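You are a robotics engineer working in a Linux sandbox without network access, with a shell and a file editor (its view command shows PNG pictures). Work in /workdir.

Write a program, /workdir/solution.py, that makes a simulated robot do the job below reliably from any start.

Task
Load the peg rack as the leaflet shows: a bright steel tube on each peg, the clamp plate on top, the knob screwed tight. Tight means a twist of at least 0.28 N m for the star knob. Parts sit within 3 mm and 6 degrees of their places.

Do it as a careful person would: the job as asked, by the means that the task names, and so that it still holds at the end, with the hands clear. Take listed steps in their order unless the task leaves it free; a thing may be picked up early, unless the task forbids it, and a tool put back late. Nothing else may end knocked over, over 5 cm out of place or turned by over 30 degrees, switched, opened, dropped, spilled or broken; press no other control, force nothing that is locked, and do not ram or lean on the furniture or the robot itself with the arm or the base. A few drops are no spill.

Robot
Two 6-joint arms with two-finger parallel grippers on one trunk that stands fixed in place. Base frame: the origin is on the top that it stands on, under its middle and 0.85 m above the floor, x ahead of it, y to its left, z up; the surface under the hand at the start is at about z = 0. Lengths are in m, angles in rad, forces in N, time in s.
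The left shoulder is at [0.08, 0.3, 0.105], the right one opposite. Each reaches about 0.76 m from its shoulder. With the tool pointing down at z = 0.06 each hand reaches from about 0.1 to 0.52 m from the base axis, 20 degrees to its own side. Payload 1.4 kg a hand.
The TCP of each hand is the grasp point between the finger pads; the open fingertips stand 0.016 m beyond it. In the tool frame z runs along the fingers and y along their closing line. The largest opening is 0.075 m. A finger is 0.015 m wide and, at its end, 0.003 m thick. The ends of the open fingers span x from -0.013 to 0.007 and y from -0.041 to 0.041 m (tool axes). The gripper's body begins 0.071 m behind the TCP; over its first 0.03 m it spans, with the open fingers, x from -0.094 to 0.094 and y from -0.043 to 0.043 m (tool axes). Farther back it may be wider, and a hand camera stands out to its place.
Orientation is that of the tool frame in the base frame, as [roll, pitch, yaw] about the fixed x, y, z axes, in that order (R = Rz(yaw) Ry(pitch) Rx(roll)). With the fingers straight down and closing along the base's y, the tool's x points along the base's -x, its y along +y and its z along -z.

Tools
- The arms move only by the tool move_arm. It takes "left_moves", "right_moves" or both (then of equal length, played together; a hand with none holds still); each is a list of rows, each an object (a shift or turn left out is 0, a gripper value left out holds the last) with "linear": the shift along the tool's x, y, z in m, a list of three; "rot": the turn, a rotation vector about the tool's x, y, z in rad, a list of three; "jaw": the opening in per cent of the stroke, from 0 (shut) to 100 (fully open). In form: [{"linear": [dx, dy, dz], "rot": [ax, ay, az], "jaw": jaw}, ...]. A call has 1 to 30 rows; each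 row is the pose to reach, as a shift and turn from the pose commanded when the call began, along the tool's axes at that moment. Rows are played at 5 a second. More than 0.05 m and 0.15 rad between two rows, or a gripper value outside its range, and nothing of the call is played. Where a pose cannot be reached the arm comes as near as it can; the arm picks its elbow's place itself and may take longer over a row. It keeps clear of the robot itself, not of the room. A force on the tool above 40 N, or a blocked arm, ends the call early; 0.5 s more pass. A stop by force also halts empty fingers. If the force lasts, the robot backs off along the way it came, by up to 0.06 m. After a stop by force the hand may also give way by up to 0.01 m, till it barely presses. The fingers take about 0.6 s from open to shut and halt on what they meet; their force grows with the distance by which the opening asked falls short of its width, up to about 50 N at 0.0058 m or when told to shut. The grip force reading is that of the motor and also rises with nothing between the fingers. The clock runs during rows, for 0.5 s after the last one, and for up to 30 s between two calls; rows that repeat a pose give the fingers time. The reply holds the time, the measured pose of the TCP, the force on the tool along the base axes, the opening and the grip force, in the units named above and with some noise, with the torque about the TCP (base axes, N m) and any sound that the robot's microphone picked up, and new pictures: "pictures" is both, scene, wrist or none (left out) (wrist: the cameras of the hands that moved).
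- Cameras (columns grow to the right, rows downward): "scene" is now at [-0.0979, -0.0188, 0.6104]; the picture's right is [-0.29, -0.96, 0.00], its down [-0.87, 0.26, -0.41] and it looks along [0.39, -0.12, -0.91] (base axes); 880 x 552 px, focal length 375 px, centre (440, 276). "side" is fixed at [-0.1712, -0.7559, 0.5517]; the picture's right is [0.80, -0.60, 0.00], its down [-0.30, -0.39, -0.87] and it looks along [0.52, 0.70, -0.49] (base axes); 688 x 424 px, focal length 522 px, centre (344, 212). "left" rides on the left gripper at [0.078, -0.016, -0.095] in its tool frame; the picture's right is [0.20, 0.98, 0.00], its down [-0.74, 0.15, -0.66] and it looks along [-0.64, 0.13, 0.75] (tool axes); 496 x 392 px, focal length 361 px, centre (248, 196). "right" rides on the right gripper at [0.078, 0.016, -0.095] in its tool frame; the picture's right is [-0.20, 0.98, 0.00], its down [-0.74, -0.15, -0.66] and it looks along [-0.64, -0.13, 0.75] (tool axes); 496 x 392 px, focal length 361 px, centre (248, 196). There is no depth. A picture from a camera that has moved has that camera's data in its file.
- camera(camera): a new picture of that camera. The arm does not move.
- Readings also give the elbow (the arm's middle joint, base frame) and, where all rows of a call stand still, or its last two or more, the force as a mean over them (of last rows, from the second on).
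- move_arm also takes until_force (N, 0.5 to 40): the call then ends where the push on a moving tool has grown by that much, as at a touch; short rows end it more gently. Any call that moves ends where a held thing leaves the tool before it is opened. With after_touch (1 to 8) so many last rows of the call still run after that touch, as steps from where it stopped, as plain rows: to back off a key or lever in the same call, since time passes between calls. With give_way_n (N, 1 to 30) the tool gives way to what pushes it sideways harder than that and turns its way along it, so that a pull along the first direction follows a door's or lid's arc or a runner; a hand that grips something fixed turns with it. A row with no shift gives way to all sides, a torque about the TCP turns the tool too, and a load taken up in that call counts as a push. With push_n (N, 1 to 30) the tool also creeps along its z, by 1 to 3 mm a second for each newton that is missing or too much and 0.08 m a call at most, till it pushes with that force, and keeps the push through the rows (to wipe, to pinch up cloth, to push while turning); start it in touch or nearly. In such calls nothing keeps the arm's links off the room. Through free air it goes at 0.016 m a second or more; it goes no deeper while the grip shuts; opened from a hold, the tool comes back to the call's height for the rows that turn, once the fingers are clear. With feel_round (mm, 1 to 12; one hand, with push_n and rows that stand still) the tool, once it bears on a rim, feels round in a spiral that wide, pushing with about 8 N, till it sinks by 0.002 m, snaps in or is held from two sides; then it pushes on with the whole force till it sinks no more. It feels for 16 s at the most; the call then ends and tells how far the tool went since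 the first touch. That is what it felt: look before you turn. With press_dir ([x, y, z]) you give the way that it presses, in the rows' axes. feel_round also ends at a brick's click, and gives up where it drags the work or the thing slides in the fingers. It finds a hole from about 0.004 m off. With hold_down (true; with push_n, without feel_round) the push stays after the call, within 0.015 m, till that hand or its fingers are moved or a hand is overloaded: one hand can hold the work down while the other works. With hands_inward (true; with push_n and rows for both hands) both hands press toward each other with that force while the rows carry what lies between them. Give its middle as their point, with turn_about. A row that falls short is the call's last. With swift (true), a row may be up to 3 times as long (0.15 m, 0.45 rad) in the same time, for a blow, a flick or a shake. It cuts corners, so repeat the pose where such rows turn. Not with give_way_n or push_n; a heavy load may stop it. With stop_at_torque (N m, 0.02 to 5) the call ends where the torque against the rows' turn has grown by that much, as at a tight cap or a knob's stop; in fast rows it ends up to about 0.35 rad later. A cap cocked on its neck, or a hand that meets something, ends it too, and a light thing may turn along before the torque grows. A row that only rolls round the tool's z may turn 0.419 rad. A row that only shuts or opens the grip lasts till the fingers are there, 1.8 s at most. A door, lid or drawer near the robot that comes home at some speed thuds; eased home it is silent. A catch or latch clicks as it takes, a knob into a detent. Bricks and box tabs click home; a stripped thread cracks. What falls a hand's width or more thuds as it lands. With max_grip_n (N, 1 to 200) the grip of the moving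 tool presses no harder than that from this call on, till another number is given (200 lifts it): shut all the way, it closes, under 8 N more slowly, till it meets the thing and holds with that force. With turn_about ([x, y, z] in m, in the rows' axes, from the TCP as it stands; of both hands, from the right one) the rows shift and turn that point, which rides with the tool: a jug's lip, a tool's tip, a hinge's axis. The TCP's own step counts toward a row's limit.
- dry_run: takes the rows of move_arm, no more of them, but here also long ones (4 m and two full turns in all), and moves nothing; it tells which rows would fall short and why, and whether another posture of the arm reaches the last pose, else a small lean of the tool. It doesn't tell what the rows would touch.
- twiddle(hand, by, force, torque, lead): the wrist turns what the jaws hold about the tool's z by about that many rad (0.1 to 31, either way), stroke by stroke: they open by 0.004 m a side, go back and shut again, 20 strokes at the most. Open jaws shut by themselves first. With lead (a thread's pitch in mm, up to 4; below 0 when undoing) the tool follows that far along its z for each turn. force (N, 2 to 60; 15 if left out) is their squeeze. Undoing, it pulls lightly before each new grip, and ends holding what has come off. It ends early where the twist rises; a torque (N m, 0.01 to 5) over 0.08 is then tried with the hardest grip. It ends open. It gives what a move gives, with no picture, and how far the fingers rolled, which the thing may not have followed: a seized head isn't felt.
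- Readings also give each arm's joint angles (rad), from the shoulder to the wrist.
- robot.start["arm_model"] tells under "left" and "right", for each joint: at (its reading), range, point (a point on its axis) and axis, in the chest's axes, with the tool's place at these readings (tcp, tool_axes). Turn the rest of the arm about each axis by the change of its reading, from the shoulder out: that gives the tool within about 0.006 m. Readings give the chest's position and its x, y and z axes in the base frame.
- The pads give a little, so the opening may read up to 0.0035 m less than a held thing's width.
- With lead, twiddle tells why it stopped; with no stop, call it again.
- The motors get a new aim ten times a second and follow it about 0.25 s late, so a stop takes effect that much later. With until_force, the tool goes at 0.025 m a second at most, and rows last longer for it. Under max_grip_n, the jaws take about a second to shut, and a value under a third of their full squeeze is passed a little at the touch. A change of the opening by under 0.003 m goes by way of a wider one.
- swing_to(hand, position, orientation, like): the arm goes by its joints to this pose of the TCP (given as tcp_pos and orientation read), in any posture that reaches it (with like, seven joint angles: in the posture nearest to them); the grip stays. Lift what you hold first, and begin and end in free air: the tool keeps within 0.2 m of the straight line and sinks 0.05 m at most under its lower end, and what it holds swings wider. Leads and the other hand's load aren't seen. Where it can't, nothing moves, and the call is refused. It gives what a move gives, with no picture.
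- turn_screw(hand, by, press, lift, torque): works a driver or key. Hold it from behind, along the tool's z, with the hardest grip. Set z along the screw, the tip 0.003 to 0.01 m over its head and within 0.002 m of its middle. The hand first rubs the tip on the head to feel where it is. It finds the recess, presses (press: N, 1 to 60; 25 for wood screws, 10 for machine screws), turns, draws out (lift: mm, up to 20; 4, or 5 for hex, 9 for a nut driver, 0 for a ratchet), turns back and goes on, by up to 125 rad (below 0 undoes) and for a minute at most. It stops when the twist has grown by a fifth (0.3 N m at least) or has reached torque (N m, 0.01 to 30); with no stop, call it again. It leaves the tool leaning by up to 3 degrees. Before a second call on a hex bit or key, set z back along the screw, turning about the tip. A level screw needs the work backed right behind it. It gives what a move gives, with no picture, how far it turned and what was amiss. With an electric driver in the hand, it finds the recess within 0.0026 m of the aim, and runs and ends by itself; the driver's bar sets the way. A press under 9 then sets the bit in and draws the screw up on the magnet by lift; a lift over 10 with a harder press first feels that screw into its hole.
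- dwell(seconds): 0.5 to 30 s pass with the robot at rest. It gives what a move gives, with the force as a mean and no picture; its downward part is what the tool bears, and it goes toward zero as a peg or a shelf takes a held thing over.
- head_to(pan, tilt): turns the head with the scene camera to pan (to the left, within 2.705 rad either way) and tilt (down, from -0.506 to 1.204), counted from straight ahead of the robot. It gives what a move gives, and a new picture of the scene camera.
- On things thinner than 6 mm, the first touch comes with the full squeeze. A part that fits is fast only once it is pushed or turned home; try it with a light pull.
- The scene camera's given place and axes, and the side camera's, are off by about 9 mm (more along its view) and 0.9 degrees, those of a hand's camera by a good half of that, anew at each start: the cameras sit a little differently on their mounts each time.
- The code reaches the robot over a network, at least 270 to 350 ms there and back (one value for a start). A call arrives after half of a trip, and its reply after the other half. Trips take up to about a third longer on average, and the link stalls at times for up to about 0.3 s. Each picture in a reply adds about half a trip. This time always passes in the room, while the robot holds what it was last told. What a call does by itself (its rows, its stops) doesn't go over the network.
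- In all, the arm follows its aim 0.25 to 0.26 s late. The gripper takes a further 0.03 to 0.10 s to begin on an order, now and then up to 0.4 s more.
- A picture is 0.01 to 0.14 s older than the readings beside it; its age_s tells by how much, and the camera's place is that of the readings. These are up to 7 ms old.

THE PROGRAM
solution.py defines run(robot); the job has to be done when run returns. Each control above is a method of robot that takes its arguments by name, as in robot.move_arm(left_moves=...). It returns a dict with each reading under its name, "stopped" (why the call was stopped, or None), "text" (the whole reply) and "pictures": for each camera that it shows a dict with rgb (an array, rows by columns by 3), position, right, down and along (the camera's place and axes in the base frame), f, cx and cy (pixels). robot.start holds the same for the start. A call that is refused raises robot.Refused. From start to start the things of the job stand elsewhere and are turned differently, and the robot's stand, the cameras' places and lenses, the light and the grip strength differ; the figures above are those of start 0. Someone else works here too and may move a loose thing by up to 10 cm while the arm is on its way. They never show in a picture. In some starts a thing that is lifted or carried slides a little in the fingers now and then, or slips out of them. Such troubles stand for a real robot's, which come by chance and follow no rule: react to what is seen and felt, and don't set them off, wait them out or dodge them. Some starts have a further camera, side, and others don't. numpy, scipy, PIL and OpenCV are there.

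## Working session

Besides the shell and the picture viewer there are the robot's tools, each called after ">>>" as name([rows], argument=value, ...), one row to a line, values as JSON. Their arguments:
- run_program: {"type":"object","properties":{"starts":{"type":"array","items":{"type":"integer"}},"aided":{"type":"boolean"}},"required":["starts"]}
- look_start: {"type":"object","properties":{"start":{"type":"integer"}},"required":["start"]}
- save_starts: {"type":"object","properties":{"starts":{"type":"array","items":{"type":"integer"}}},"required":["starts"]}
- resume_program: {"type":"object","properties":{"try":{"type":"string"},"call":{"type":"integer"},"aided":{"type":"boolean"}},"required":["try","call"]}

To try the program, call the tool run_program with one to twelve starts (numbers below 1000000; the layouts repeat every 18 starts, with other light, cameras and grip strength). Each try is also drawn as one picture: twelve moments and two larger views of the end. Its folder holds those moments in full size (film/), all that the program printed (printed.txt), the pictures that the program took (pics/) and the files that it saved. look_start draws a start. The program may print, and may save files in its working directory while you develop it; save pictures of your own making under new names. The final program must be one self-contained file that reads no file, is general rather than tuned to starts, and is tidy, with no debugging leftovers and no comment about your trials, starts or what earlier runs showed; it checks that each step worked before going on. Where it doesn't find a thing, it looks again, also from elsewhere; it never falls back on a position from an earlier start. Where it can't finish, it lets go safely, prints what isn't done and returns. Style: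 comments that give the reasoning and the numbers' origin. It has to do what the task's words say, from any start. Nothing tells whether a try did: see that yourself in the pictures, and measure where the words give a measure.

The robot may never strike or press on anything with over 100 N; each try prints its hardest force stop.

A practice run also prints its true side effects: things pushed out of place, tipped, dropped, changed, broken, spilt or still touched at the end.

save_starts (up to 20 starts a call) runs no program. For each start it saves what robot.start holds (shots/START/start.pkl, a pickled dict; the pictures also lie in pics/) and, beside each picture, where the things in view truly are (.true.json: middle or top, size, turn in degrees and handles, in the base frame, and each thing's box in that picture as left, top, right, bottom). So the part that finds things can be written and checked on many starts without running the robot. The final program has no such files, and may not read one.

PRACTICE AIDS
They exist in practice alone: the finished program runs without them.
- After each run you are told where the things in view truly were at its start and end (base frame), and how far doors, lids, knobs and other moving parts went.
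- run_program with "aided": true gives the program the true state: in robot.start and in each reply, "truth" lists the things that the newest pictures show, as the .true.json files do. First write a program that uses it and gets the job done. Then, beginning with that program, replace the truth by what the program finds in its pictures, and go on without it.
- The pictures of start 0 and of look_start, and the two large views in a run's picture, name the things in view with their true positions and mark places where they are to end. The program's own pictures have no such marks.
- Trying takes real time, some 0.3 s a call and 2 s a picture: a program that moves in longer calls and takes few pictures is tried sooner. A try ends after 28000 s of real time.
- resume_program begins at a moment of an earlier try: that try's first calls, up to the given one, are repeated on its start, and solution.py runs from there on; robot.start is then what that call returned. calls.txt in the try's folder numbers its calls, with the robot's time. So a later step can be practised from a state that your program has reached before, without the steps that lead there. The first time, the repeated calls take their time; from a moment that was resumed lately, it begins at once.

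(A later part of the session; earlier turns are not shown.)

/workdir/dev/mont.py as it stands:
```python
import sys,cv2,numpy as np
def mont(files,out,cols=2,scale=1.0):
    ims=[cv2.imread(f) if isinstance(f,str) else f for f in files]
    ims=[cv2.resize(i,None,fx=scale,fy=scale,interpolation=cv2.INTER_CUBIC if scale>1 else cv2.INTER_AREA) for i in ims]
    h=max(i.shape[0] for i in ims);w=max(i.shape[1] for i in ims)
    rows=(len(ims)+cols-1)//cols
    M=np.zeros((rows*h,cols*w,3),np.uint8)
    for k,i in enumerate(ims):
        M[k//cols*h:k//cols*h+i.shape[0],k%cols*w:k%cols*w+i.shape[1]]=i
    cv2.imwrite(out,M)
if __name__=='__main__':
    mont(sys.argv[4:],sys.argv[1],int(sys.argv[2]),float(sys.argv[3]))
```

```bash
cd /workdir && dev/L 019_start12 1 200 | tail -32; echo; dev/L 019_start5 8 200 | grep -v sight | tail -30
```

```text
 11 45 PLAN tube right [0.164 0.021 0.03 ] -> True [ 0.273 -0.079 0.052] (0.27, 0.25, 0.0, 0) [ 1.39 0.32 1.53 1.31 0.05 -1.24] [ 0.94 0.22 1.63 1.31 0.05 -1.18]
 13 58 again True [(0.7, array([2.3, 0.5, 3.1]), array([-0. , -0.01, 1. ]))]
 13 58 replan (2.01, 1.3, 0.0, 0) [ 2. -0. 12. 14. -3. 331.]
 14 61 again True [(0.73, array([ 1.5, -1. , -0.1]), array([-0. , -0.01, 1. ]))]
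 14 61 replan (1.37, 1.32, 0.0, 0) [-0. -2. 17. 1. -0. -4.]
 15 64 again True [(0.73, array([-0.5, 0.2, -0.6]), array([-0. , -0.01, 1. ]))]
 15 64 replan (1.53, 1.32, 0.0, 0) [-0. 1. 2. -3. 2. 1.]
 18 71 grip 0.0311 55.9
 19 74 REPLY move_arm stopped in row 4 (right hand): the held thing left the tool; the commanded pose is now the measured one []
 20 75 SETBACK the right arm was stopped: stopped in row 4 (right hand): the held thing left the tool; the commanded pose is now the measured one
 26 90 PLAN tube right [0.163 0.022 0.03 ] -> True [ 0.23 -0.104 0.052] (0.3, 0.26, 0.0, 0) [1.14 0.27 1.6 1.29 0.05 1.56] [0.71 0.03 1.84 1.29 0.05 1.2 ]
 28 100 again True [(0.8, array([-0.4, 1.4, 2.3]), array([0., 0., 1.]))]
 28 100 replan (2.0, 1.45, 0.0, 0) [ 0. 4. 15. -7. -5. 247.]
 29 104 again True [(0.78, array([ 1.2, 1. , -0. ]), array([ 0., -0., 1.]))]
 29 104 replan (1.74, 1.48, 0.0, 0) [-1. 1. 1. 2. 3. -5.]
 32 111 grip 0.0314 55.5
 34 117 sight right x [ -0.2 0.4 0. 0. -0.9 1.6 -0.7 0.7 0.6 0.1 -10.1 -0. ] n [201 73] [0.94 0.92]
 36 123 sight right x [-0.6 -0.6 -0.6 1.9 1.8 -3.1 0. 0. -0. -0.3 0.3 -0. ] n [195 72] [0.92 0.91]
 37 127 over [-0.4 -0.2 -1. ]
 38 129 down 0.012 0.0117 [ -0.5 -0.5 -16.3] [-0.6, -0.1, 1.2]
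 39 130 down -0.004 0.001 [ -0.6 -0.2 -27. ] [1.3, 2.1, 8.2]
 41 134 sight right x [ 0.6 -0.1 0.3 -0.2 1.6 1.6 -0.3 -0.2 1.7 -1.3 -3.1 -0. ] n [217 109] [0.92 0.97]
 41 134 seated [-0.3 -0.2 1.7]
 44 152 sight left x [-10.3 -5.2 0.3 -34.1 -14.2 -29.8] n [279 100] [0.93 0.88]
 44 152 SETBACK the left hand cannot get a view of the rack
 48 164 SETBACK the left hand cannot get a view of the rack
 51 171 SETBACK the left hand cannot get a view of the rack
 54 179 SETBACK the left hand cannot get a view of the rack
 57 187 SETBACK the left hand cannot get a view of the rack
 59 193 cpu 34

142 482 PLAN star knob right [ 0.338 -0.184 0.028] -> True [ 0.283 -0.027 0.135] (0.68, 0.48, 0.09, 0) [ 0.33 0.17 1.79 1.12 -0.02 0.56] [ 1.06 0.22 1.44 1.42 -0.02 -1.79]
143 490 again True [(0.95, array([-2.2, 0.3, 1.1]), array([-0., -0., 1.]))]
143 490 replan (2.36, 1.42, 0.09, 0) [ 1. 1. 16. -6. -1. 369.]
144 495 again True [(0.96, array([ 2.4, -1.1, 0.4]), array([-0., 0., 1.]))]
144 495 replan (1.67, 1.13, 0.09, 0) [ -1. 2. 15. -2. 0. 173.]
146 501 again True [(0.96, array([-0.1, 0.4, -1.2]), array([0., 0., 1.]))]
146 501 replan (1.65, 1.21, 0.09, 0) [ 1. 0. 2. 7. 5. -11.]
149 508 grip 0.0408 50.9
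154 527 over [ 0.6 0.1 -1.4]
155 529 down -0.004 -0.001 [ 0.7 -0.7 -12. ] [3.1, 8.4, 6.2]
168 551 knob [-0.3 0.3 7.1] [0.07 0.13 0.1 0.12] [([0.275, -0.03, 0.134], -68.0, 0)]
186 588 knob [-0.3 0.5 6.4] [0.14 0.12 0.15 0.11] [([0.275, -0.03, 0.133], 63.0, 0)]
204 625 knob [-0.3 0.6 5.6] [0.13 0.12 0.1 0.11] [([0.275, -0.03, 0.132], -175.0, 0)]
222 662 knob [-0.2 0.9 4.8] [0.08 0.12 0.15 0.12] [([0.275, -0.03, 0.131], -52.0, 0)]
240 700 knob [-0.4 1.1 4. ] [0.11 0.09 0.11 0.11] [([0.275, -0.03, 0.13], 69.0, 0)]
258 737 knob [-0.4 1.2 3.2] [0.1 0.12 0.17 0.1 ] [([0.275, -0.03, 0.129], -167.0, 0)]
276 775 knob [-0.3 1.2 2.3] [0.11 0.15 0.13 0.09] [([0.275, -0.03, 0.128], -45.0, 0)]
294 812 knob [-0.3 1.2 1.1] [0.09 0.09 0.12 0.1 ] [([0.275, -0.03, 0.127], 75.0, 0)]
312 851 knob [-0.4 1.3 0.2] [0.12 0.1 0.12 0.11] [([0.275, -0.03, 0.126], -161.0, 0)]
319 870 twist 0.19 tcp [284.1 -28.8 132.4] q5 -1.028 c-q [ -6. 14. -14. 11. -10. 37.] F [-4.6, -7.3, 0.3] M [0.28, -0.18, 0.3] gap 0.0404 None
320 871 twist 0.52 tcp [284.2 -28.7 132.1] q5 -0.883 c-q [-10. 19. -23. 15. -10. 82.] F [-2.9, -6.6, -0.4] M [-0.08, 0.16, 0.63] gap 0.0404 None
321 873 knob [-0.3 1.3 -3. ] [0.09 0.09 0.3 0.63] [([0.275, -0.03, 0.126], 135.0, 0)]
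325 891 cpu 86
```

```bash
cd /workdir && dev/L 019_start6 0 190 | grep -v -E "replan|again True \[\(0.[6-9]" | cut -c1-200
```

```text
 8 29 sight left x [ 0.9 13.3 -2.4 42. 24.1 -53.2] n [351] [0.96]
 10 42 sight left x [-3.1 1.3 2.4 0.2 2.5 -5.7] n [352] [0.96]
 12 54 sight left x [ 0.4 -0.5 -0.4 1.6 -4. 1.8] n [339] [0.93]
 12 54 PLAN tube left [0.376 0.245 0.03 ] -> True [0.311 0.198 0.052] (0.27, 0.25, 0.0, 0) [-0.07 0.29 1.59 1.29 -0.03 -1.18] [-0.25 0.09 1.79 1.28 -0.03 -1.23]
 19 75 grip 0.031 60.2
 21 81 sight left x [-0.8 0. 0.8 -1.5 2. -2.5 1.6 -0.2 -0.7 2.6 -2.8 -0. ] n [153 72] [0.94 0.95]
 23 87 sight left x [ 0.4 -0.8 -0.6 1.7 0.7 2. 0. -0. 0. -0.3 0. -0. ] n [149 72] [0.91 0.95]
 24 90 over [ 0.3 0.5 -1.3]
 25 92 down 0.012 0.0128 [ 0.4 0.2 -15.3] [0.3, -1.5, 0.8]
 26 94 down -0.004 0.0016 [ -0.1 0.4 -26.4] [2.1, -1.0, 7.0]
 28 98 sight left x [-0.6 -0.3 0.3 -0.4 -1.6 -0.8 -0.6 -0.1 0.9 -1.1 -0.5 -0.1] n [145 105] [0.92 0.94]
 28 98 seated [-0.6 -0.1 0.9]
 30 107 PLAN tube left [0.317 0.361 0.042] -> True [0.267 0.223 0.052] (0.28, 0.25, 0.0, 0) [ 0.35 -0.03 1.89 1.3 -0.04 -1.7 ] [-0.19 -0.18 2.04 1.3 -0.03 -1.68]
 37 131 grip 0.0313 59.7
 39 136 sight left x [-0.9 1.6 0.3 -1.5 -0.2 -3.2 -0.1 -0.2 0.4 2.8 -1. 0. ] n [100 84 67] [0.8 0.91 0.86]
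 41 142 sight left x [ 0.4 -0.4 0.6 -2.1 0.8 2.2 0.1 -0.1 -0. 1.6 0.7 0. ] n [116 67 66] [0.91 0.65 0.85]
 42 146 over [ 0.1 -0.2 -0.3]
 43 148 down 0.012 0.0123 [ 0.7 0.7 -15.7] [-0.2, 0.0, 1.0]
 44 150 down -0.004 0.001 [ 0.7 0.4 -27. ] [1.1, -1.3, 7.0]
 46 154 sight left x [ 0.8 -0.5 -0.8 1.3 -3.6 3.6 -0.3 -0.3 0.2 2.5 -1.9 -0. ] n [100 73 100] [0.85 0.71 0.95]
 46 154 seated [-0.3 -0.3 0.2]
 48 163 PLAN tube left [0.302 0.448 0.042] -> True [0.267 0.123 0.052] (0.29, 0.25, 0.0, 0) [ 0.37 0.16 1.7 1.31 -0.04 1.04] [-0.83 0.15 1.71 1.29 -0.02 0.99]
 55 187 grip 0.0313 59.7
 57 195 sight left x [-0.7 0.2 0.1 1.1 2.1 0.3 0.1 -0.1 0.5 -1.5 3.2 -0. ] n [134 42 0 72] [0.87 0.86 0. 0.92]
 59 201 sight left x [ 0. -0.3 -0.5 1.3 1. -0.1 0.1 -0. -0.1 -0.3 0.4 -0. ] n [133 34 0 70] [0.9 0.81 0. 0.9 ]
 61 207 over [-0.5 -0.3 -0.8]
 62 209 down 0.012 0.0136 [ -0.4 -0.2 -14.4] [0.2, 0.5, 0.9]
 63 211 down -0.004 0.0017 [ -0.8 0.3 -26.4] [1.9, -1.3, 7.3]
 65 215 sight left x [ 0.7 -0. 0.2 -0.2 1. -0. -0.1 0.5 0.4 -6.8 -4.6 -0.1] n [123 44 0 104] [0.85 0.9 0. 0.92]
 65 215 seated [-0.1 0.5 0.4]
 67 223 PLAN tube left [0.195 0.512 0.03 ] -> True [0.224 0.148 0.052] (0.31, 0.25, 0.0, 0) [ 0.77 -0.09 2. 1.25 -0.04 1.7 ] [-0.93 -0.17 2.02 1.3 -0.02 1.77]
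 68 232 again False [(0.81, array([-2.5, 1.3, 2.9]), array([0.01, 0. , 1. ]))]
 69 236 again False [(0.78, array([0.4, 0.1, 0.2]), array([ 0.01, -0. , 1. ]))]
 70 239 again False [(0.83, array([ 1.3, 0.4, -0.8]), array([ 0., -0., 1.]))]
 73 246 grip 0.0314 59.4
 76 256 sight left x [-0.1 0.4 -1.6 2.2 10.2 1.7 -0.4 -0.2 -0.2 -2.1 21.4 -0. ] n [131 0 0 71 72] [0.83 0. 0. 0.74 0.92]
 78 262 sight left x [ 0.7 1.9 -0.3 -2.3 4.7 3. 0.4 0.1 -0.4 -7.7 18.1 -0. ] n [113 0 0 28 73] [0.72 0. 0. 0.3 0.94]
 82 273 over [15.6 -9.7 22.8]
 83 275 down 0.012 0.0385 [ 17. -12.1 10.4] [-4.5, 0.1, 30.0]
 84 277 sight left x [-0.3 -0.8 0. 1.3 3.9 -0.2 -6.7 -0.1 -6.9 -1.1 87.6 0. ] n [125 0 0 70 25] [0.84 0. 0. 0.68 0.39]
 84 277 SETBACK the tube is not seen where it should be
 91 304 PLAN tube left [0.144 0.462 0.03 ] -> True [0.224 0.148 0.052] (0.41, 0.27, 0.0, 0) [ 1.14 -0.21 2.11 1.28 -0.04 -0.55] [-0.93 -0.16 2.03 1.3 -0.02 1.78]
 93 316 again False [(0.39, array([-1.7, -3.7, 6. ]), array([-0.96, 0.27, 0.07]))]
 94 320 again False [(0.42, array([17.7, 17.2, 3.7]), array([ 0.97, 0.23, -0.09]))]
 97 327 grip 0.031 59.5
100 340 sight left x [-1.1 0.2 -0.7 2.2 -2.3 -1.2 0.3 -0. 2.7 4.4 1. -0. ] n [120 0 0 81 49] [0.74 0. 0. 0.84 0.62]
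102 346 sight left x [ 0.2 1.1 -1.5 1.4 3.6 3.8 -0.2 0.1 0.1 -4.3 4.6 -0. ] n [120 0 0 75 50] [0.73 0. 0. 0.78 0.63]
106 356 over [17.5 -3.7 26.3]
107 358 down 0.012 0.0409 [20.6 -7.3 12.7] [-4.7, 0.5, 31.4]
108 360 sight left x [ 0.5 -0.4 0.7 0. -0.4 1.3 -0.6 -0. -14.9 0.2 -2.5 -0. ] n [137 0 2 48 33] [0.8 0. 1. 0.53 0.52]
110 366 sight left x [ 0.3 0.9 -0.8 1. 1.8 4.3 1.2 -0. -1.6 -3.1 -6.3 -0. ] n [117 0 0 78 37] [0.67 0. 0. 0.91 0.57]
114 376 over [21.6 -8.2 28.1]
115 378 down 0.012 0.0403 [24. -9.9 12.1] [-2.7, 1.7, 29.3]
116 380 sight left x [ -1.3 -1.1 1. -0.1 -3.9 -4.4 0.2 -0.2 -16.6 -2.5 -35.8 -0. ] n [128 0 3 43 29] [0.77 0. 0.33 0.44 0.62]
118 387 sight left x [ 0.7 1.3 -0.9 -0.3 2.6 6. 1. -0.1 -1.2 -4.1 -9.3 -0. ] n [126 0 0 60 30] [0.75 0. 0. 0.66 0.62]
122 397 over [19.5 -7.3 28.9]
127 412 REPLY move_arm stopped in row 10 (left hand): the held thing left the tool; the commanded pose is now the measured one ['heard: thud']
128 414 SETBACK the left arm was stopped: stopped in row 10 (left hand): the held thing left the tool; the commanded pose is now the measured one
132 425 PLAN tube left [0.212 0.474 0.042] -> True [0.224 0.148 0.052] (0.59, 0.42, 0.0, 0) [ 0.95 -0.2 2.06 1.33 -0.03 -1.78] [-0.92 -0.15 2.03 1.3 -0.02 1.77]
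134 436 again True [(0.52, array([ -9.7, 10.7, -12.2]), array([-0.01, 0.01, 1. ]))]
134 436 again False [(0.73, array([-0.7, 8.7, 8.9]), array([0.71, 0.7 , 0.04]))]
135 440 again True [(0.54, array([ 5.3, -3.5, 12.1]), array([0.01, 0.01, 1. ]))]
135 440 again False [(0.71, array([ 0.1, 0.6, -0.1]), array([0.71, 0.7 , 0.06]))]
136 444 again False [(0.43, array([-10.6, -8.5, 1.1]), array([0.7 , 0.72, 0. ]))]
137 448 again False [(0.47, array([10.1, 7.2, -1.4]), array([0.7 , 0.71, 0.01]))]
138 452 again False [(0.42, array([-7.3, -7.8, 0.9]), array([0.71, 0.71, 0.03]))]
139 455 SETBACK the tube does not stay where it is
144 469 PLAN tube left [0.212 0.474 0.042] -> True [0.224 0.198 0.052] (0.69, 0.54, 0.11, 35) [ 0. -0.36 2.44 1.11 -0.63 1.64] [-1.26 -0.38 2.42 1.15 -0.63 1.61]
146 480 again False [(0.4, array([4.2, 4.1, 6.1]), array([0.71, 0.71, 0.03]))]
148 485 again False [(0.48, array([-1.5, 0.7, 3.7]), array([0.7 , 0.71, 0.04]))]
153 496 grip 0.031 60.0
155 504 sight left x [ -1.2 -0.1 0.6 1. -7.2 -1.7 -0.9 -0.3 -0.3 -1. -35. -0. ] n [43 31 48 32 45] [0.3 0.53 0.44 0.28 0.98]
155 504 SETBACK the left camera does not make out the rack
163 531 PLAN tube left [0.212 0.474 0.042] -> True [0.224 0.148 0.052] (0.81, 0.71, 0.0, 0) [ 0.71 0.02 1.86 1.3 -0.03 0.42] [-0.92 -0.15 2.03 1.3 -0.02 1.77]
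164 540 again False [(0.67, array([ 2.7, 11. , 0.9]), array([0.73, 0.68, 0.07]))]
165 544 again True [(0.59, array([ 6.5, -3.7, -1.3]), array([-0. , 0.01, 1. ]))]
165 544 again False [(0.72, array([-1. , -3.2, 7.3]), array([0.71, 0.71, 0.03]))]
166 547 again False [(0.8, array([ 0.5, -1.1, -0.5]), array([0.71, 0.71, 0.03]))]
169 554 grip 0.031 59.9
172 564 sight left x [ -2.5 -0.7 1.5 -0.7 -6.7 -8.3 6.4 -0.2 -11.8 2.8 6.8 -0. ] n [79 0 0 28 40] [0.63 0. 0. 0.27 0.57]
174 571 sight left x [ -0.2 -1.9 2.2 -1.2 -9.8 -2. 1.2 0.1 -1.8 10. -14.9 -0. ] n [75 0 0 53 47] [0.67 0. 0. 0.55 0.67]
176 577 over [-0.4 0.1 -0.6]
177 579 down 0.012 0.0128 [ 0.3 0.3 -15.2] [0.3, 1.6, 1.2]
178 581 down -0.004 0.0009 [ 0.5 -0.1 -27.1] [0.5, 0.2, 6.2]
180 585 sight left x [ 1.2 0.8 1.4 -3. -3.3 4.9 -0.3 0.7 0.9 -3.1 -0.6 -0. ] n [ 66 0 0 63 105] [0.68 0. 0. 0.62 0.94]
180 585 seated [-0.3 0.7 0.9]
183 595 PLAN tube left [0.281 0.541 0.03 ] -> True [0.224 0.198 0.052] (1.26, 0.66, 0.4, 45) [ 0.23 0.54 1.66 1.37 -0.73 1.07] [ 0.24 -0.56 2.61 1.02 0.75 -1.66]
185 606 again False [(0.51, array([-1.8, 2.7, 5.7]), array([0.71, 0.7 , 0.01]))]
187 612 again False [(0.48, array([-0. , 0.4, -0.3]), array([0.71, 0.71, 0.01]))]
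191 621 grip 0.0313 59.8
193 625 REPLY move_arm stopped in row 1 (left hand): the held thing left the tool; the commanded pose is now the measured one []
194 626 SETBACK the left arm was stopped: stopped in row 1 (left hand): the held thing left the tool; the commanded pose is now the measured one
199 640 PLAN tube left [0.226 0.543 0.016] -> True [0.224 0.198 0.052] (1.62, 1.1, 0.4, 45) [ 1.03 -0.65 2.69 0.36 0.14 0.25] [ 0.24 -0.56 2.61 1.02 0.75 -1.66]
200 648 again False [(0.34, array([ -3.4, -25.5, -16.6]), array([ 1. , 0.01, -0.01]))]
202 654 again True [(0.57, array([-0.1, -2.2, -3.9]), array([ 0.71, 0.7 , -0. ]))]
205 661 grip 0.0315 60.5
207 670 sight left x [-0.3 -1.9 -0.9 1.3 6.3 6.3 7. -0.1 -7.4 -2.2 14.7 -0. ] n [112 79 88 44 68 68] [0.83 0.77 0.87 0.52 0.76 1. ]
209 676 sight left x [-1.1 0.4 -0.5 -1. -0.7 -2.1 0.2 -0. -0.1 -0.1 1.9 -0. ] n [106 67 94 44 49 65] [0.83 0.76 0.93 0.68 0.52 0.97]
211 682 over [-0.4 0.1 -0.5]
212 684 down 0.012 0.0122 [ 0.4 0.1 -15.8] [-0.6, 2.5, 0.4]
213 687 down -0.004 0.0005 [ 1. -0.4 -27.5] [-3.5, 5.1, 9.0]
215 691 sight left x [-0.2 -0.1 -0.5 -0.2 0.8 0.7 0.4 -0.2 1.7 1.6 0.9 0. ] n [130 72 65 74 60 77] [0.9 0.73 0.88 0.75 0.56 0.89]
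215 691 seated [ 0.4 -0.2 1.7]
218 702 PLAN tube left [0.28 0.541 0.03 ] -> True [0.311 0.148 0.052] (1.84, 0.79, 0.97, -35) [ 0.52 0.04 1.95 0.99 -0.62 -1.18] [-0.74 0.22 1.67 1.42 -0.62 -1.77]
223 719 grip 0.0308 59.9
225 722 REPLY move_arm stopped in row 1 (left hand): the held thing left the tool; the commanded pose is now the measured one []
226 724 SETBACK the left arm was stopped: stopped in row 1 (left hand): the held thing left the tool; the commanded pose is now the measured one
229 733 cpu 96
```

```bash
cd /workdir && cat dev/tr.py | head -20; python3 dev/tr.py runs/019_start6 left 75 84; python3 - <<'E'
import pickle
t=pickle.load(open('runs/019_start6/trail.pkl','rb'))
for i in (78,79,80,81,192,224):
    n,kw,r=t[i]; print(i+1,[l for l in r['text'].split('\n') if not l.split(':')[0].strip().startswith(('right','chest','head','left_e','left_o','time'))])
E
```

```text
import sys,pickle,numpy as np
sys.path.insert(0,'/workdir')
import solution as S
from solution import *
d=sys.argv[1]; hand=sys.argv[2]; a,b=int(sys.argv[3]),int(sys.argv[4])
tr=pickle.load(open(d+'/trail.pkl','rb'))
side=1 if hand=='left' else -1
def qof(r):
    j=r[hand+'_joint angles'];f=-side
    return np.array([f*j[0],j[1],j[3],j[4],f*(j[5]-np.pi/2),f*j[6]])
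foot=shift(.06,.3*side); C=None
for i,(name,kw,r) in enumerate(tr,1):
    if name=='swing_to' and kw['hand']==hand:
        C=pose(kw['position'],Rotation.from_euler('xyz',kw['orientation']).as_matrix())
    if name=='move_arm' and hand+'_moves' in kw and C is not None:
        row=kw[hand+'_moves'][-1]; C=C@nudge(np.r_[row['linear'],row['rot']])
    if a<=i<=b and C is not None:
        c=angles_for(inv(foot)@C); q=qof(r)
        print(i,name,len(kw.get(hand+'_moves',[])),'cmd',(c*1000).round(),'q',(q*1000).round(),'c-q',((c-q)*1000).round(),r[hand+'_ft_force'])
75 move_arm 30 cmd [-932. -151. 2038. 1310.  -11. 1776.] q [-929. -201. 1981. 1271.  -54. 1759.] c-q [-3. 50. 57. 39. 43. 17.] [-1.6, 1.0, 16.0]
76 move_arm 1 cmd [-932. -151. 2038. 1310.  -11. 1776.] q [-929. -201. 1981. 1271.  -56. 1765.] c-q [-3. 50. 57. 39. 45. 11.] [0.7, 0.2, 15.8]
77 move_arm 6 cmd [-906. -140. 2057. 1266.   10. 1789.] q [-923. -195. 1986. 1264.  -56. 1772.] c-q [17. 55. 71.  2. 66. 17.] [-4.1, -2.0, 21.5]
78 move_arm 6 cmd [-899. -116. 2093. 1275.   44. 1793.] q [-916. -195. 1993. 1264.  -47. 1782.] c-q [ 17.  79. 100.  11.  91.  11.] [-5.8, -2.3, 29.1]
79 move_arm 6 cmd [-880.  -90. 2099. 1289.   65. 1813.] q [-895. -180. 1988. 1265.  -21. 1798.] c-q [ 15.  90. 111.  24.  86.  15.] [-4.7, -0.1, 30.5]
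80 move_arm 6 cmd [-881.  -90. 2099. 1301.   65. 1815.] q [-895. -180. 1993. 1265.  -22. 1803.] c-q [ 14.  90. 106.  36.  87.  12.] [-3.4, -1.6, 30.8]
81 move_arm 6 cmd [-881.  -90. 2099. 1311.   65. 1814.] q [-895. -180. 1995. 1264.  -22. 1806.] c-q [ 14.  90. 104.  47.  87.   8.] [-3.3, -1.9, 29.5]
82 move_arm 6 cmd [-882.  -90. 2099. 1311.   65. 1811.] q [-895. -180. 1997. 1262.  -22. 1806.] c-q [ 13.  90. 102.  49.  87.   5.] [-2.7, -1.1, 27.6]
83 move_arm 6 cmd [-883.  -83. 2157. 1246.   65. 1807.] q [-894. -180. 2047. 1199.  -17. 1805.] c-q [ 11.  97. 110.  47.  82.   2.] [-4.5, 0.1, 30.0]
84 move_arm 6 cmd [-881. -122. 2042. 1371.   65. 1808.] q [-890. -159. 2007. 1241.  -12. 1812.] c-q [  9.  37.  35. 130.  77.  -4.] [0.0, 0.8, 6.4]
79 ['left_tcp_pos: [0.2531, 0.1333, 0.1272]', 'left_ft_force: [-4.7, -0.1, 30.5]', 'left_ft_torque: [-0.39, -0.23, 0.04]', 'left_finger_gap: 0.0315', 'left_gripper_force: 59.8', 'left_joint angles: [0.895, -0.18, 0.0, 1.988, 1.265, 1.592, -1.798]', "left joints allow a turn about the tool's z of: [0.175, -4.189]"]
80 ['left_tcp_pos: [0.2528, 0.1336, 0.1263]', 'left_ft_force: [-3.4, -1.6, 30.8]', 'left_ft_torque: [-0.46, -0.26, 0.02]', 'left_finger_gap: 0.0314', 'left_gripper_force: 59.9', 'left_joint angles: [0.895, -0.18, 0.0, 1.993, 1.265, 1.593, -1.803]', "left joints allow a turn about the tool's z of: [0.175, -4.189]"]
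81 ['left_tcp_pos: [0.2529, 0.1336, 0.1255]', 'left_ft_force: [-3.3, -1.9, 29.5]', 'left_ft_torque: [-0.46, -0.23, -0.03]', 'left_finger_gap: 0.0314', 'left_gripper_force: 59.4', 'left_joint angles: [0.895, -0.18, 0.0, 1.995, 1.264, 1.593, -1.806]', "left joints allow a turn about the tool's z of: [0.175, -4.189]"]
82 ['left_tcp_pos: [0.2529, 0.1335, 0.1252]', 'left_ft_force: [-2.7, -1.1, 27.6]', 'left_ft_torque: [-0.48, -0.23, -0.06]', 'left_finger_gap: 0.0314', 'left_gripper_force: 59.2', 'left_joint angles: [0.895, -0.18, 0.0, 1.997, 1.262, 1.593, -1.806]', "left joints allow a turn about the tool's z of: [0.175, -4.189]"]
193 ['left_tcp_pos: [0.2926, 0.5341, 0.0979]', 'left_ft_force: [0.1, -0.9, 0.2]', 'left_ft_torque: [0.01, 0.01, -0.02]', 'left_finger_gap: 0.0', 'left_gripper_force: 46.2', 'left_joint angles: [-0.337, 0.475, 0.0, 1.717, 1.326, 2.335, -1.15]', "left joints allow a turn about the tool's z of: [0.873, -3.316]", 'stops so far: 1, the hardest at 41 N', 'stopped in row 1 (left hand): the held thing left the tool; the commanded pose is now the measured one']
225 ['left_tcp_pos: [0.282, 0.5305, 0.0894]', 'left_ft_force: [0.3, -0.5, 0.5]', 'left_ft_torque: [-0.01, -0.01, -0.01]', 'left_finger_gap: 0.0001', 'left_gripper_force: 46.0', 'left_joint angles: [-0.621, 0.049, 0.0, 1.948, 0.895, 2.135, 0.977]', "left joints allow a turn about the tool's z of: [3.142, -1.047]", 'stops so far: 1, the hardest at 41 N', 'stopped in row 1 (left hand): the held thing left the tool; the commanded pose is now the measured one']
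```

```bash
cd /workdir && rm -f v/m.png; python3 dev/mont.py v/m.png 2 0.7 runs/019_start6/d076_sight.jpg runs/019_start6/d078_sight.jpg runs/019_start6/d084_sight.jpg runs/019_start6/d155_sight.jpg
```

```text
(no output)
```

View /workdir/v/m.png

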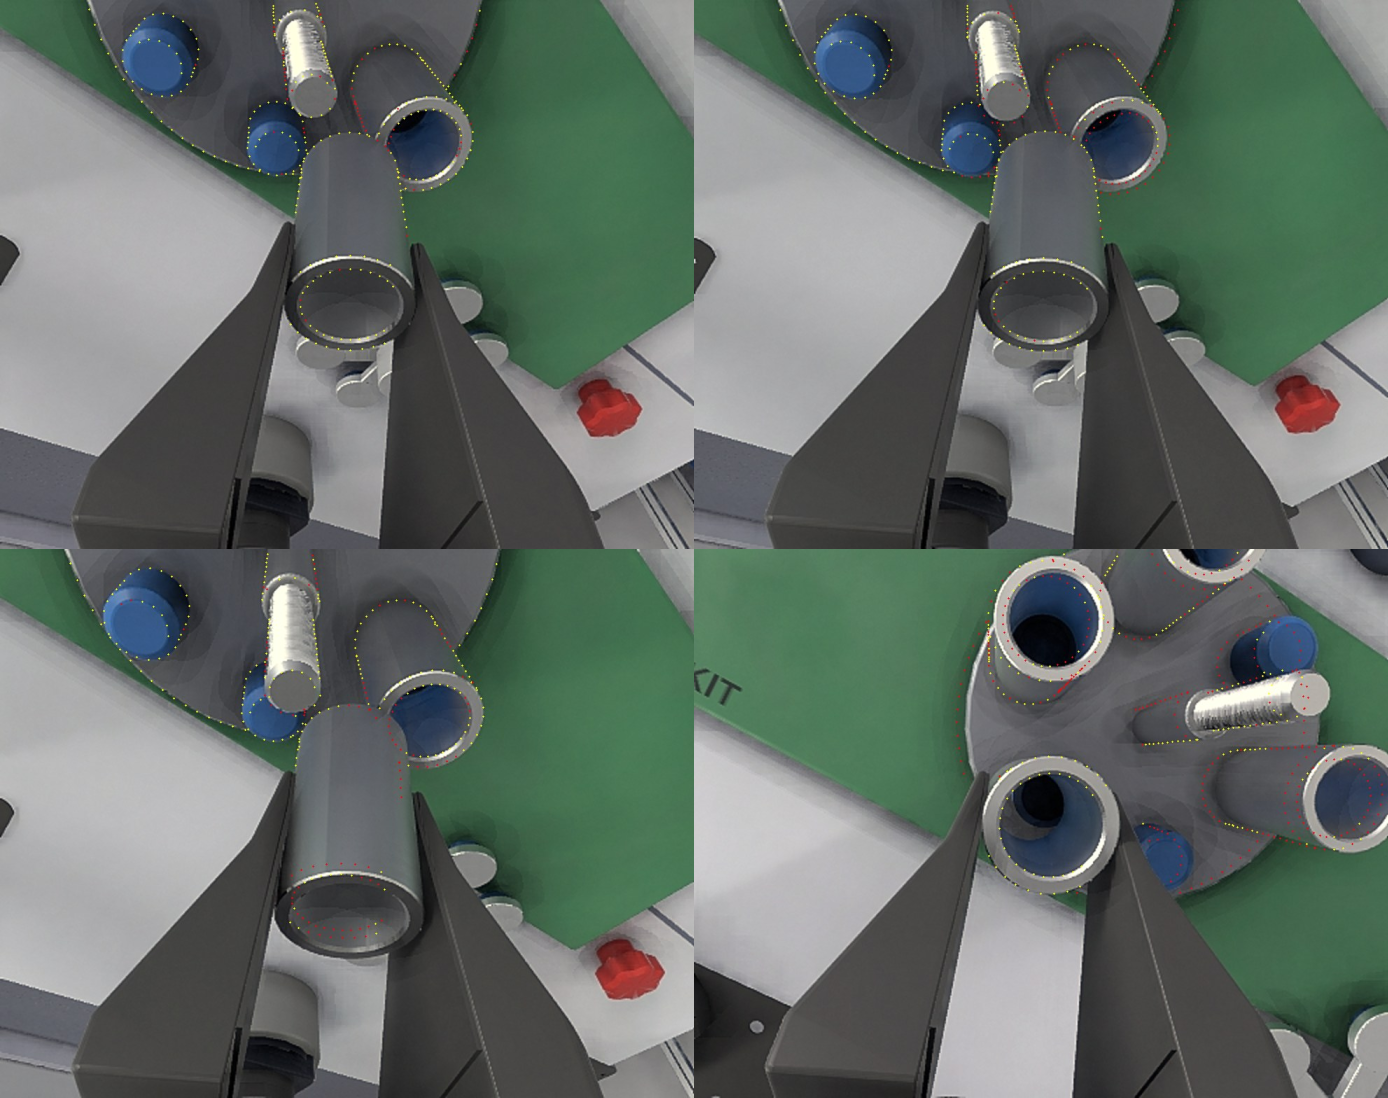

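```bash
cd /workdir && grep -E "^ *(7[3-6]|9[7-9]|100) " runs/019_start6/log.txt | cut -c1-150; grep -E "^ *(18[3-9]|19[0-3]|21[89]|22[0-5]) " runs/019_start6/log.txt | cut -c1-150;  python3 - <<'E'
import pickle
for d,h,r_ in (('019_start6','left',(190,191,192,193,222,223,224,225)),('019_start12','right',(17,18,19,20,21))):
  t=pickle.load(open(f'runs/{d}/trail.pkl','rb'))
  for i in r_:
    n,kw,r=t[i-1]; print(i,n,len(kw.get(h+'_moves',[])),r['time_s'],r[h+'_tcp_pos'],r[h+'_ft_force'],r[h+'_finger_gap'],r[h+'_gripper_force'],(r['stopped'] or '')[:60])
E
rm -f v/m.png; ls runs/019_start6/d18*jpg runs/019_start6/d2[12]*jpg;  python3 dev/mont.py v/m.png 2 0.7 runs/019_start6/d185_again.jpg runs/019_start6/d187_again.jpg $(ls runs/019_start6/d2[12]*again.jpg | tail -2)
```

```text
 73   246 grip 0.0314 59.4
 74   247 route left 3 0.0133 1.4
 76   256 sight left x [-0.1  0.4 -1.6  2.2 10.2  1.7 -0.4 -0.2 -0.2 -2.1 21.4 -0. ] n [131   0   0  71  72] [0.83 0.   0.   0.74 0.92]
 97   327 grip 0.031 59.5
 98   328 route left 2 0.0133 1.59
100   340 sight left x [-1.1  0.2 -0.7  2.2 -2.3 -1.2  0.3 -0.   2.7  4.4  1.  -0. ] n [120   0   0  81  49] [0.74 0.   0.   0.84 0.62]
183   595 survey [('tu', array([0.226, 0.543, 0.016]), 0.0), ('tu', array([0.281, 0.541, 0.03 ]), 1.0), ('cl', array([0.156, 0.002, 0.026]), 1.0), ('s
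183   595 PLAN tube left [0.281 0.541 0.03 ] -> True [0.224 0.198 0.052] (1.26, 0.66, 0.4, 45) [ 0.23  0.54  1.66  1.37 -0.73  1.07] [ 0.24 -0.56  2.6
183   595 route left 2 0.0322 0.72
185   606 again True [(0.92, array([-2.8,  2.6,  3.9]), array([ 0.01, -0.01,  1.  ]))]
185   606 again False [(0.51, array([-1.8,  2.7,  5.7]), array([0.71, 0.7 , 0.01]))]
185   606 replan (3.27, 2.39, 0.4, 45) [  6.   2.  17.  26.  15. -31.]
187   612 again True [(0.96, array([ 0.1,  0.4, -0.1]), array([ 0.  , -0.01,  1.  ]))]
187   612 again False [(0.48, array([-0. ,  0.4, -0.3]), array([0.71, 0.71, 0.01]))]
187   612 replan (3.29, 2.41, 0.4, 45) [ 1.  0.  0. -7.  3.  1.]
190   619 at 0.056999999999999995 [-0.4 -1.   0.4  1.8  0.   3.8]
191   621 grip 0.0313 59.8
192   623 route left 3 0.01 1.01
193   625 REPLY move_arm stopped in row 1 (left hand): the held thing left the tool; the commanded pose is now the measured one []
218   702 survey [('tu', array([0.28 , 0.541, 0.03 ]), 1.0), ('cl', array([0.156, 0.002, 0.026]), 1.0), ('st', array([ 0.2  , -0.18 ,  0.016]), 1.0)]
218   702 PLAN tube left [0.28  0.541 0.03 ] -> True [0.311 0.148 0.052] (1.84, 0.79, 0.97, -35) [ 0.52  0.04  1.95  0.99 -0.62 -1.18] [-0.74  0.22  1
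218   702 route left 2 0.0384 0.63
219   710 again True [(0.67, array([1.6, 1.9, 3.7]), array([-0.,  0.,  1.]))]
219   710 replan (3.77, 2.41, 0.97, -35) [-5. -1. 15. 40. -7. 50.]
220   713 again True [(0.66, array([1. , 1. , 0.1]), array([-0.01,  0.01,  1.  ]))]
220   713 replan (3.73, 2.39, 0.97, -35) [-1. -1.  1.  1. 12.  6.]
222   718 at 0.056999999999999995 [ 0.1 -0.3 -1.   1.1 -0.2  4.7]
223   719 grip 0.0308 59.9
224   721 route left 2 0.0228 1.05
225   722 REPLY move_arm stopped in row 1 (left hand): the held thing left the tool; the commanded pose is now the measured one []
190 move_arm 7 619.0 [0.2931, 0.5339, 0.0568] [6.9, -0.4, -1.5] 0.0569 0.0 
191 move_arm 2 621.0 [0.2933, 0.5343, 0.0569] [5.2, -0.5, -0.8] 0.0313 59.8 
192 move_arm 4 623.3 [0.2923, 0.5344, 0.0983] [-0.3, -1.2, -2.2] 0.0 45.8 
193 move_arm 30 624.9 [0.2926, 0.5341, 0.0979] [0.1, -0.9, 0.2] 0.0 46.2 stopped in row 1 (left hand): the held thing left the tool; 
222 move_arm 7 717.7 [0.2821, 0.5324, 0.052] [0.4, -0.8, 2.8] 0.0572 0.0 
223 move_arm 2 719.2 [0.2819, 0.5326, 0.0515] [-0.4, -3.1, 3.3] 0.0308 59.9 
224 move_arm 4 721.1 [0.282, 0.5308, 0.0897] [-0.1, -0.2, -3.6] 0.0001 46.0 
225 move_arm 23 722.4 [0.282, 0.5305, 0.0894] [0.3, -0.5, 0.5] 0.0001 46.0 stopped in row 1 (left hand): the held thing left the tool; 
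17 move_arm 7 69.2 [0.1727, 0.0226, 0.062] [1.2, 0.2, 2.7] 0.0572 0.0 
18 move_arm 2 71.2 [0.1728, 0.023, 0.0615] [1.2, 0.3, 4.9] 0.0311 55.9 
19 move_arm 4 73.7 [0.1727, 0.0213, 0.0994] [0.3, 0.3, 1.2] 0.0 43.4 stopped in row 4 (right hand): the held thing left the tool;
20 swing_to 0 74.7 [0.1728, 0.0212, 0.0993] [0.0, -2.2, -0.8] 0.0 43.1 
21 move_arm 0 76.3 [0.1728, 0.0212, 0.0993] [0.9, -0.7, 0.1] 0.0 42.8 
runs/019_start6/d180_sight.jpg
runs/019_start6/d185_again.jpg
runs/019_start6/d187_again.jpg
runs/019_start6/d215_sight.jpg
runs/019_start6/d219_again.jpg
runs/019_start6/d220_again.jpg
```

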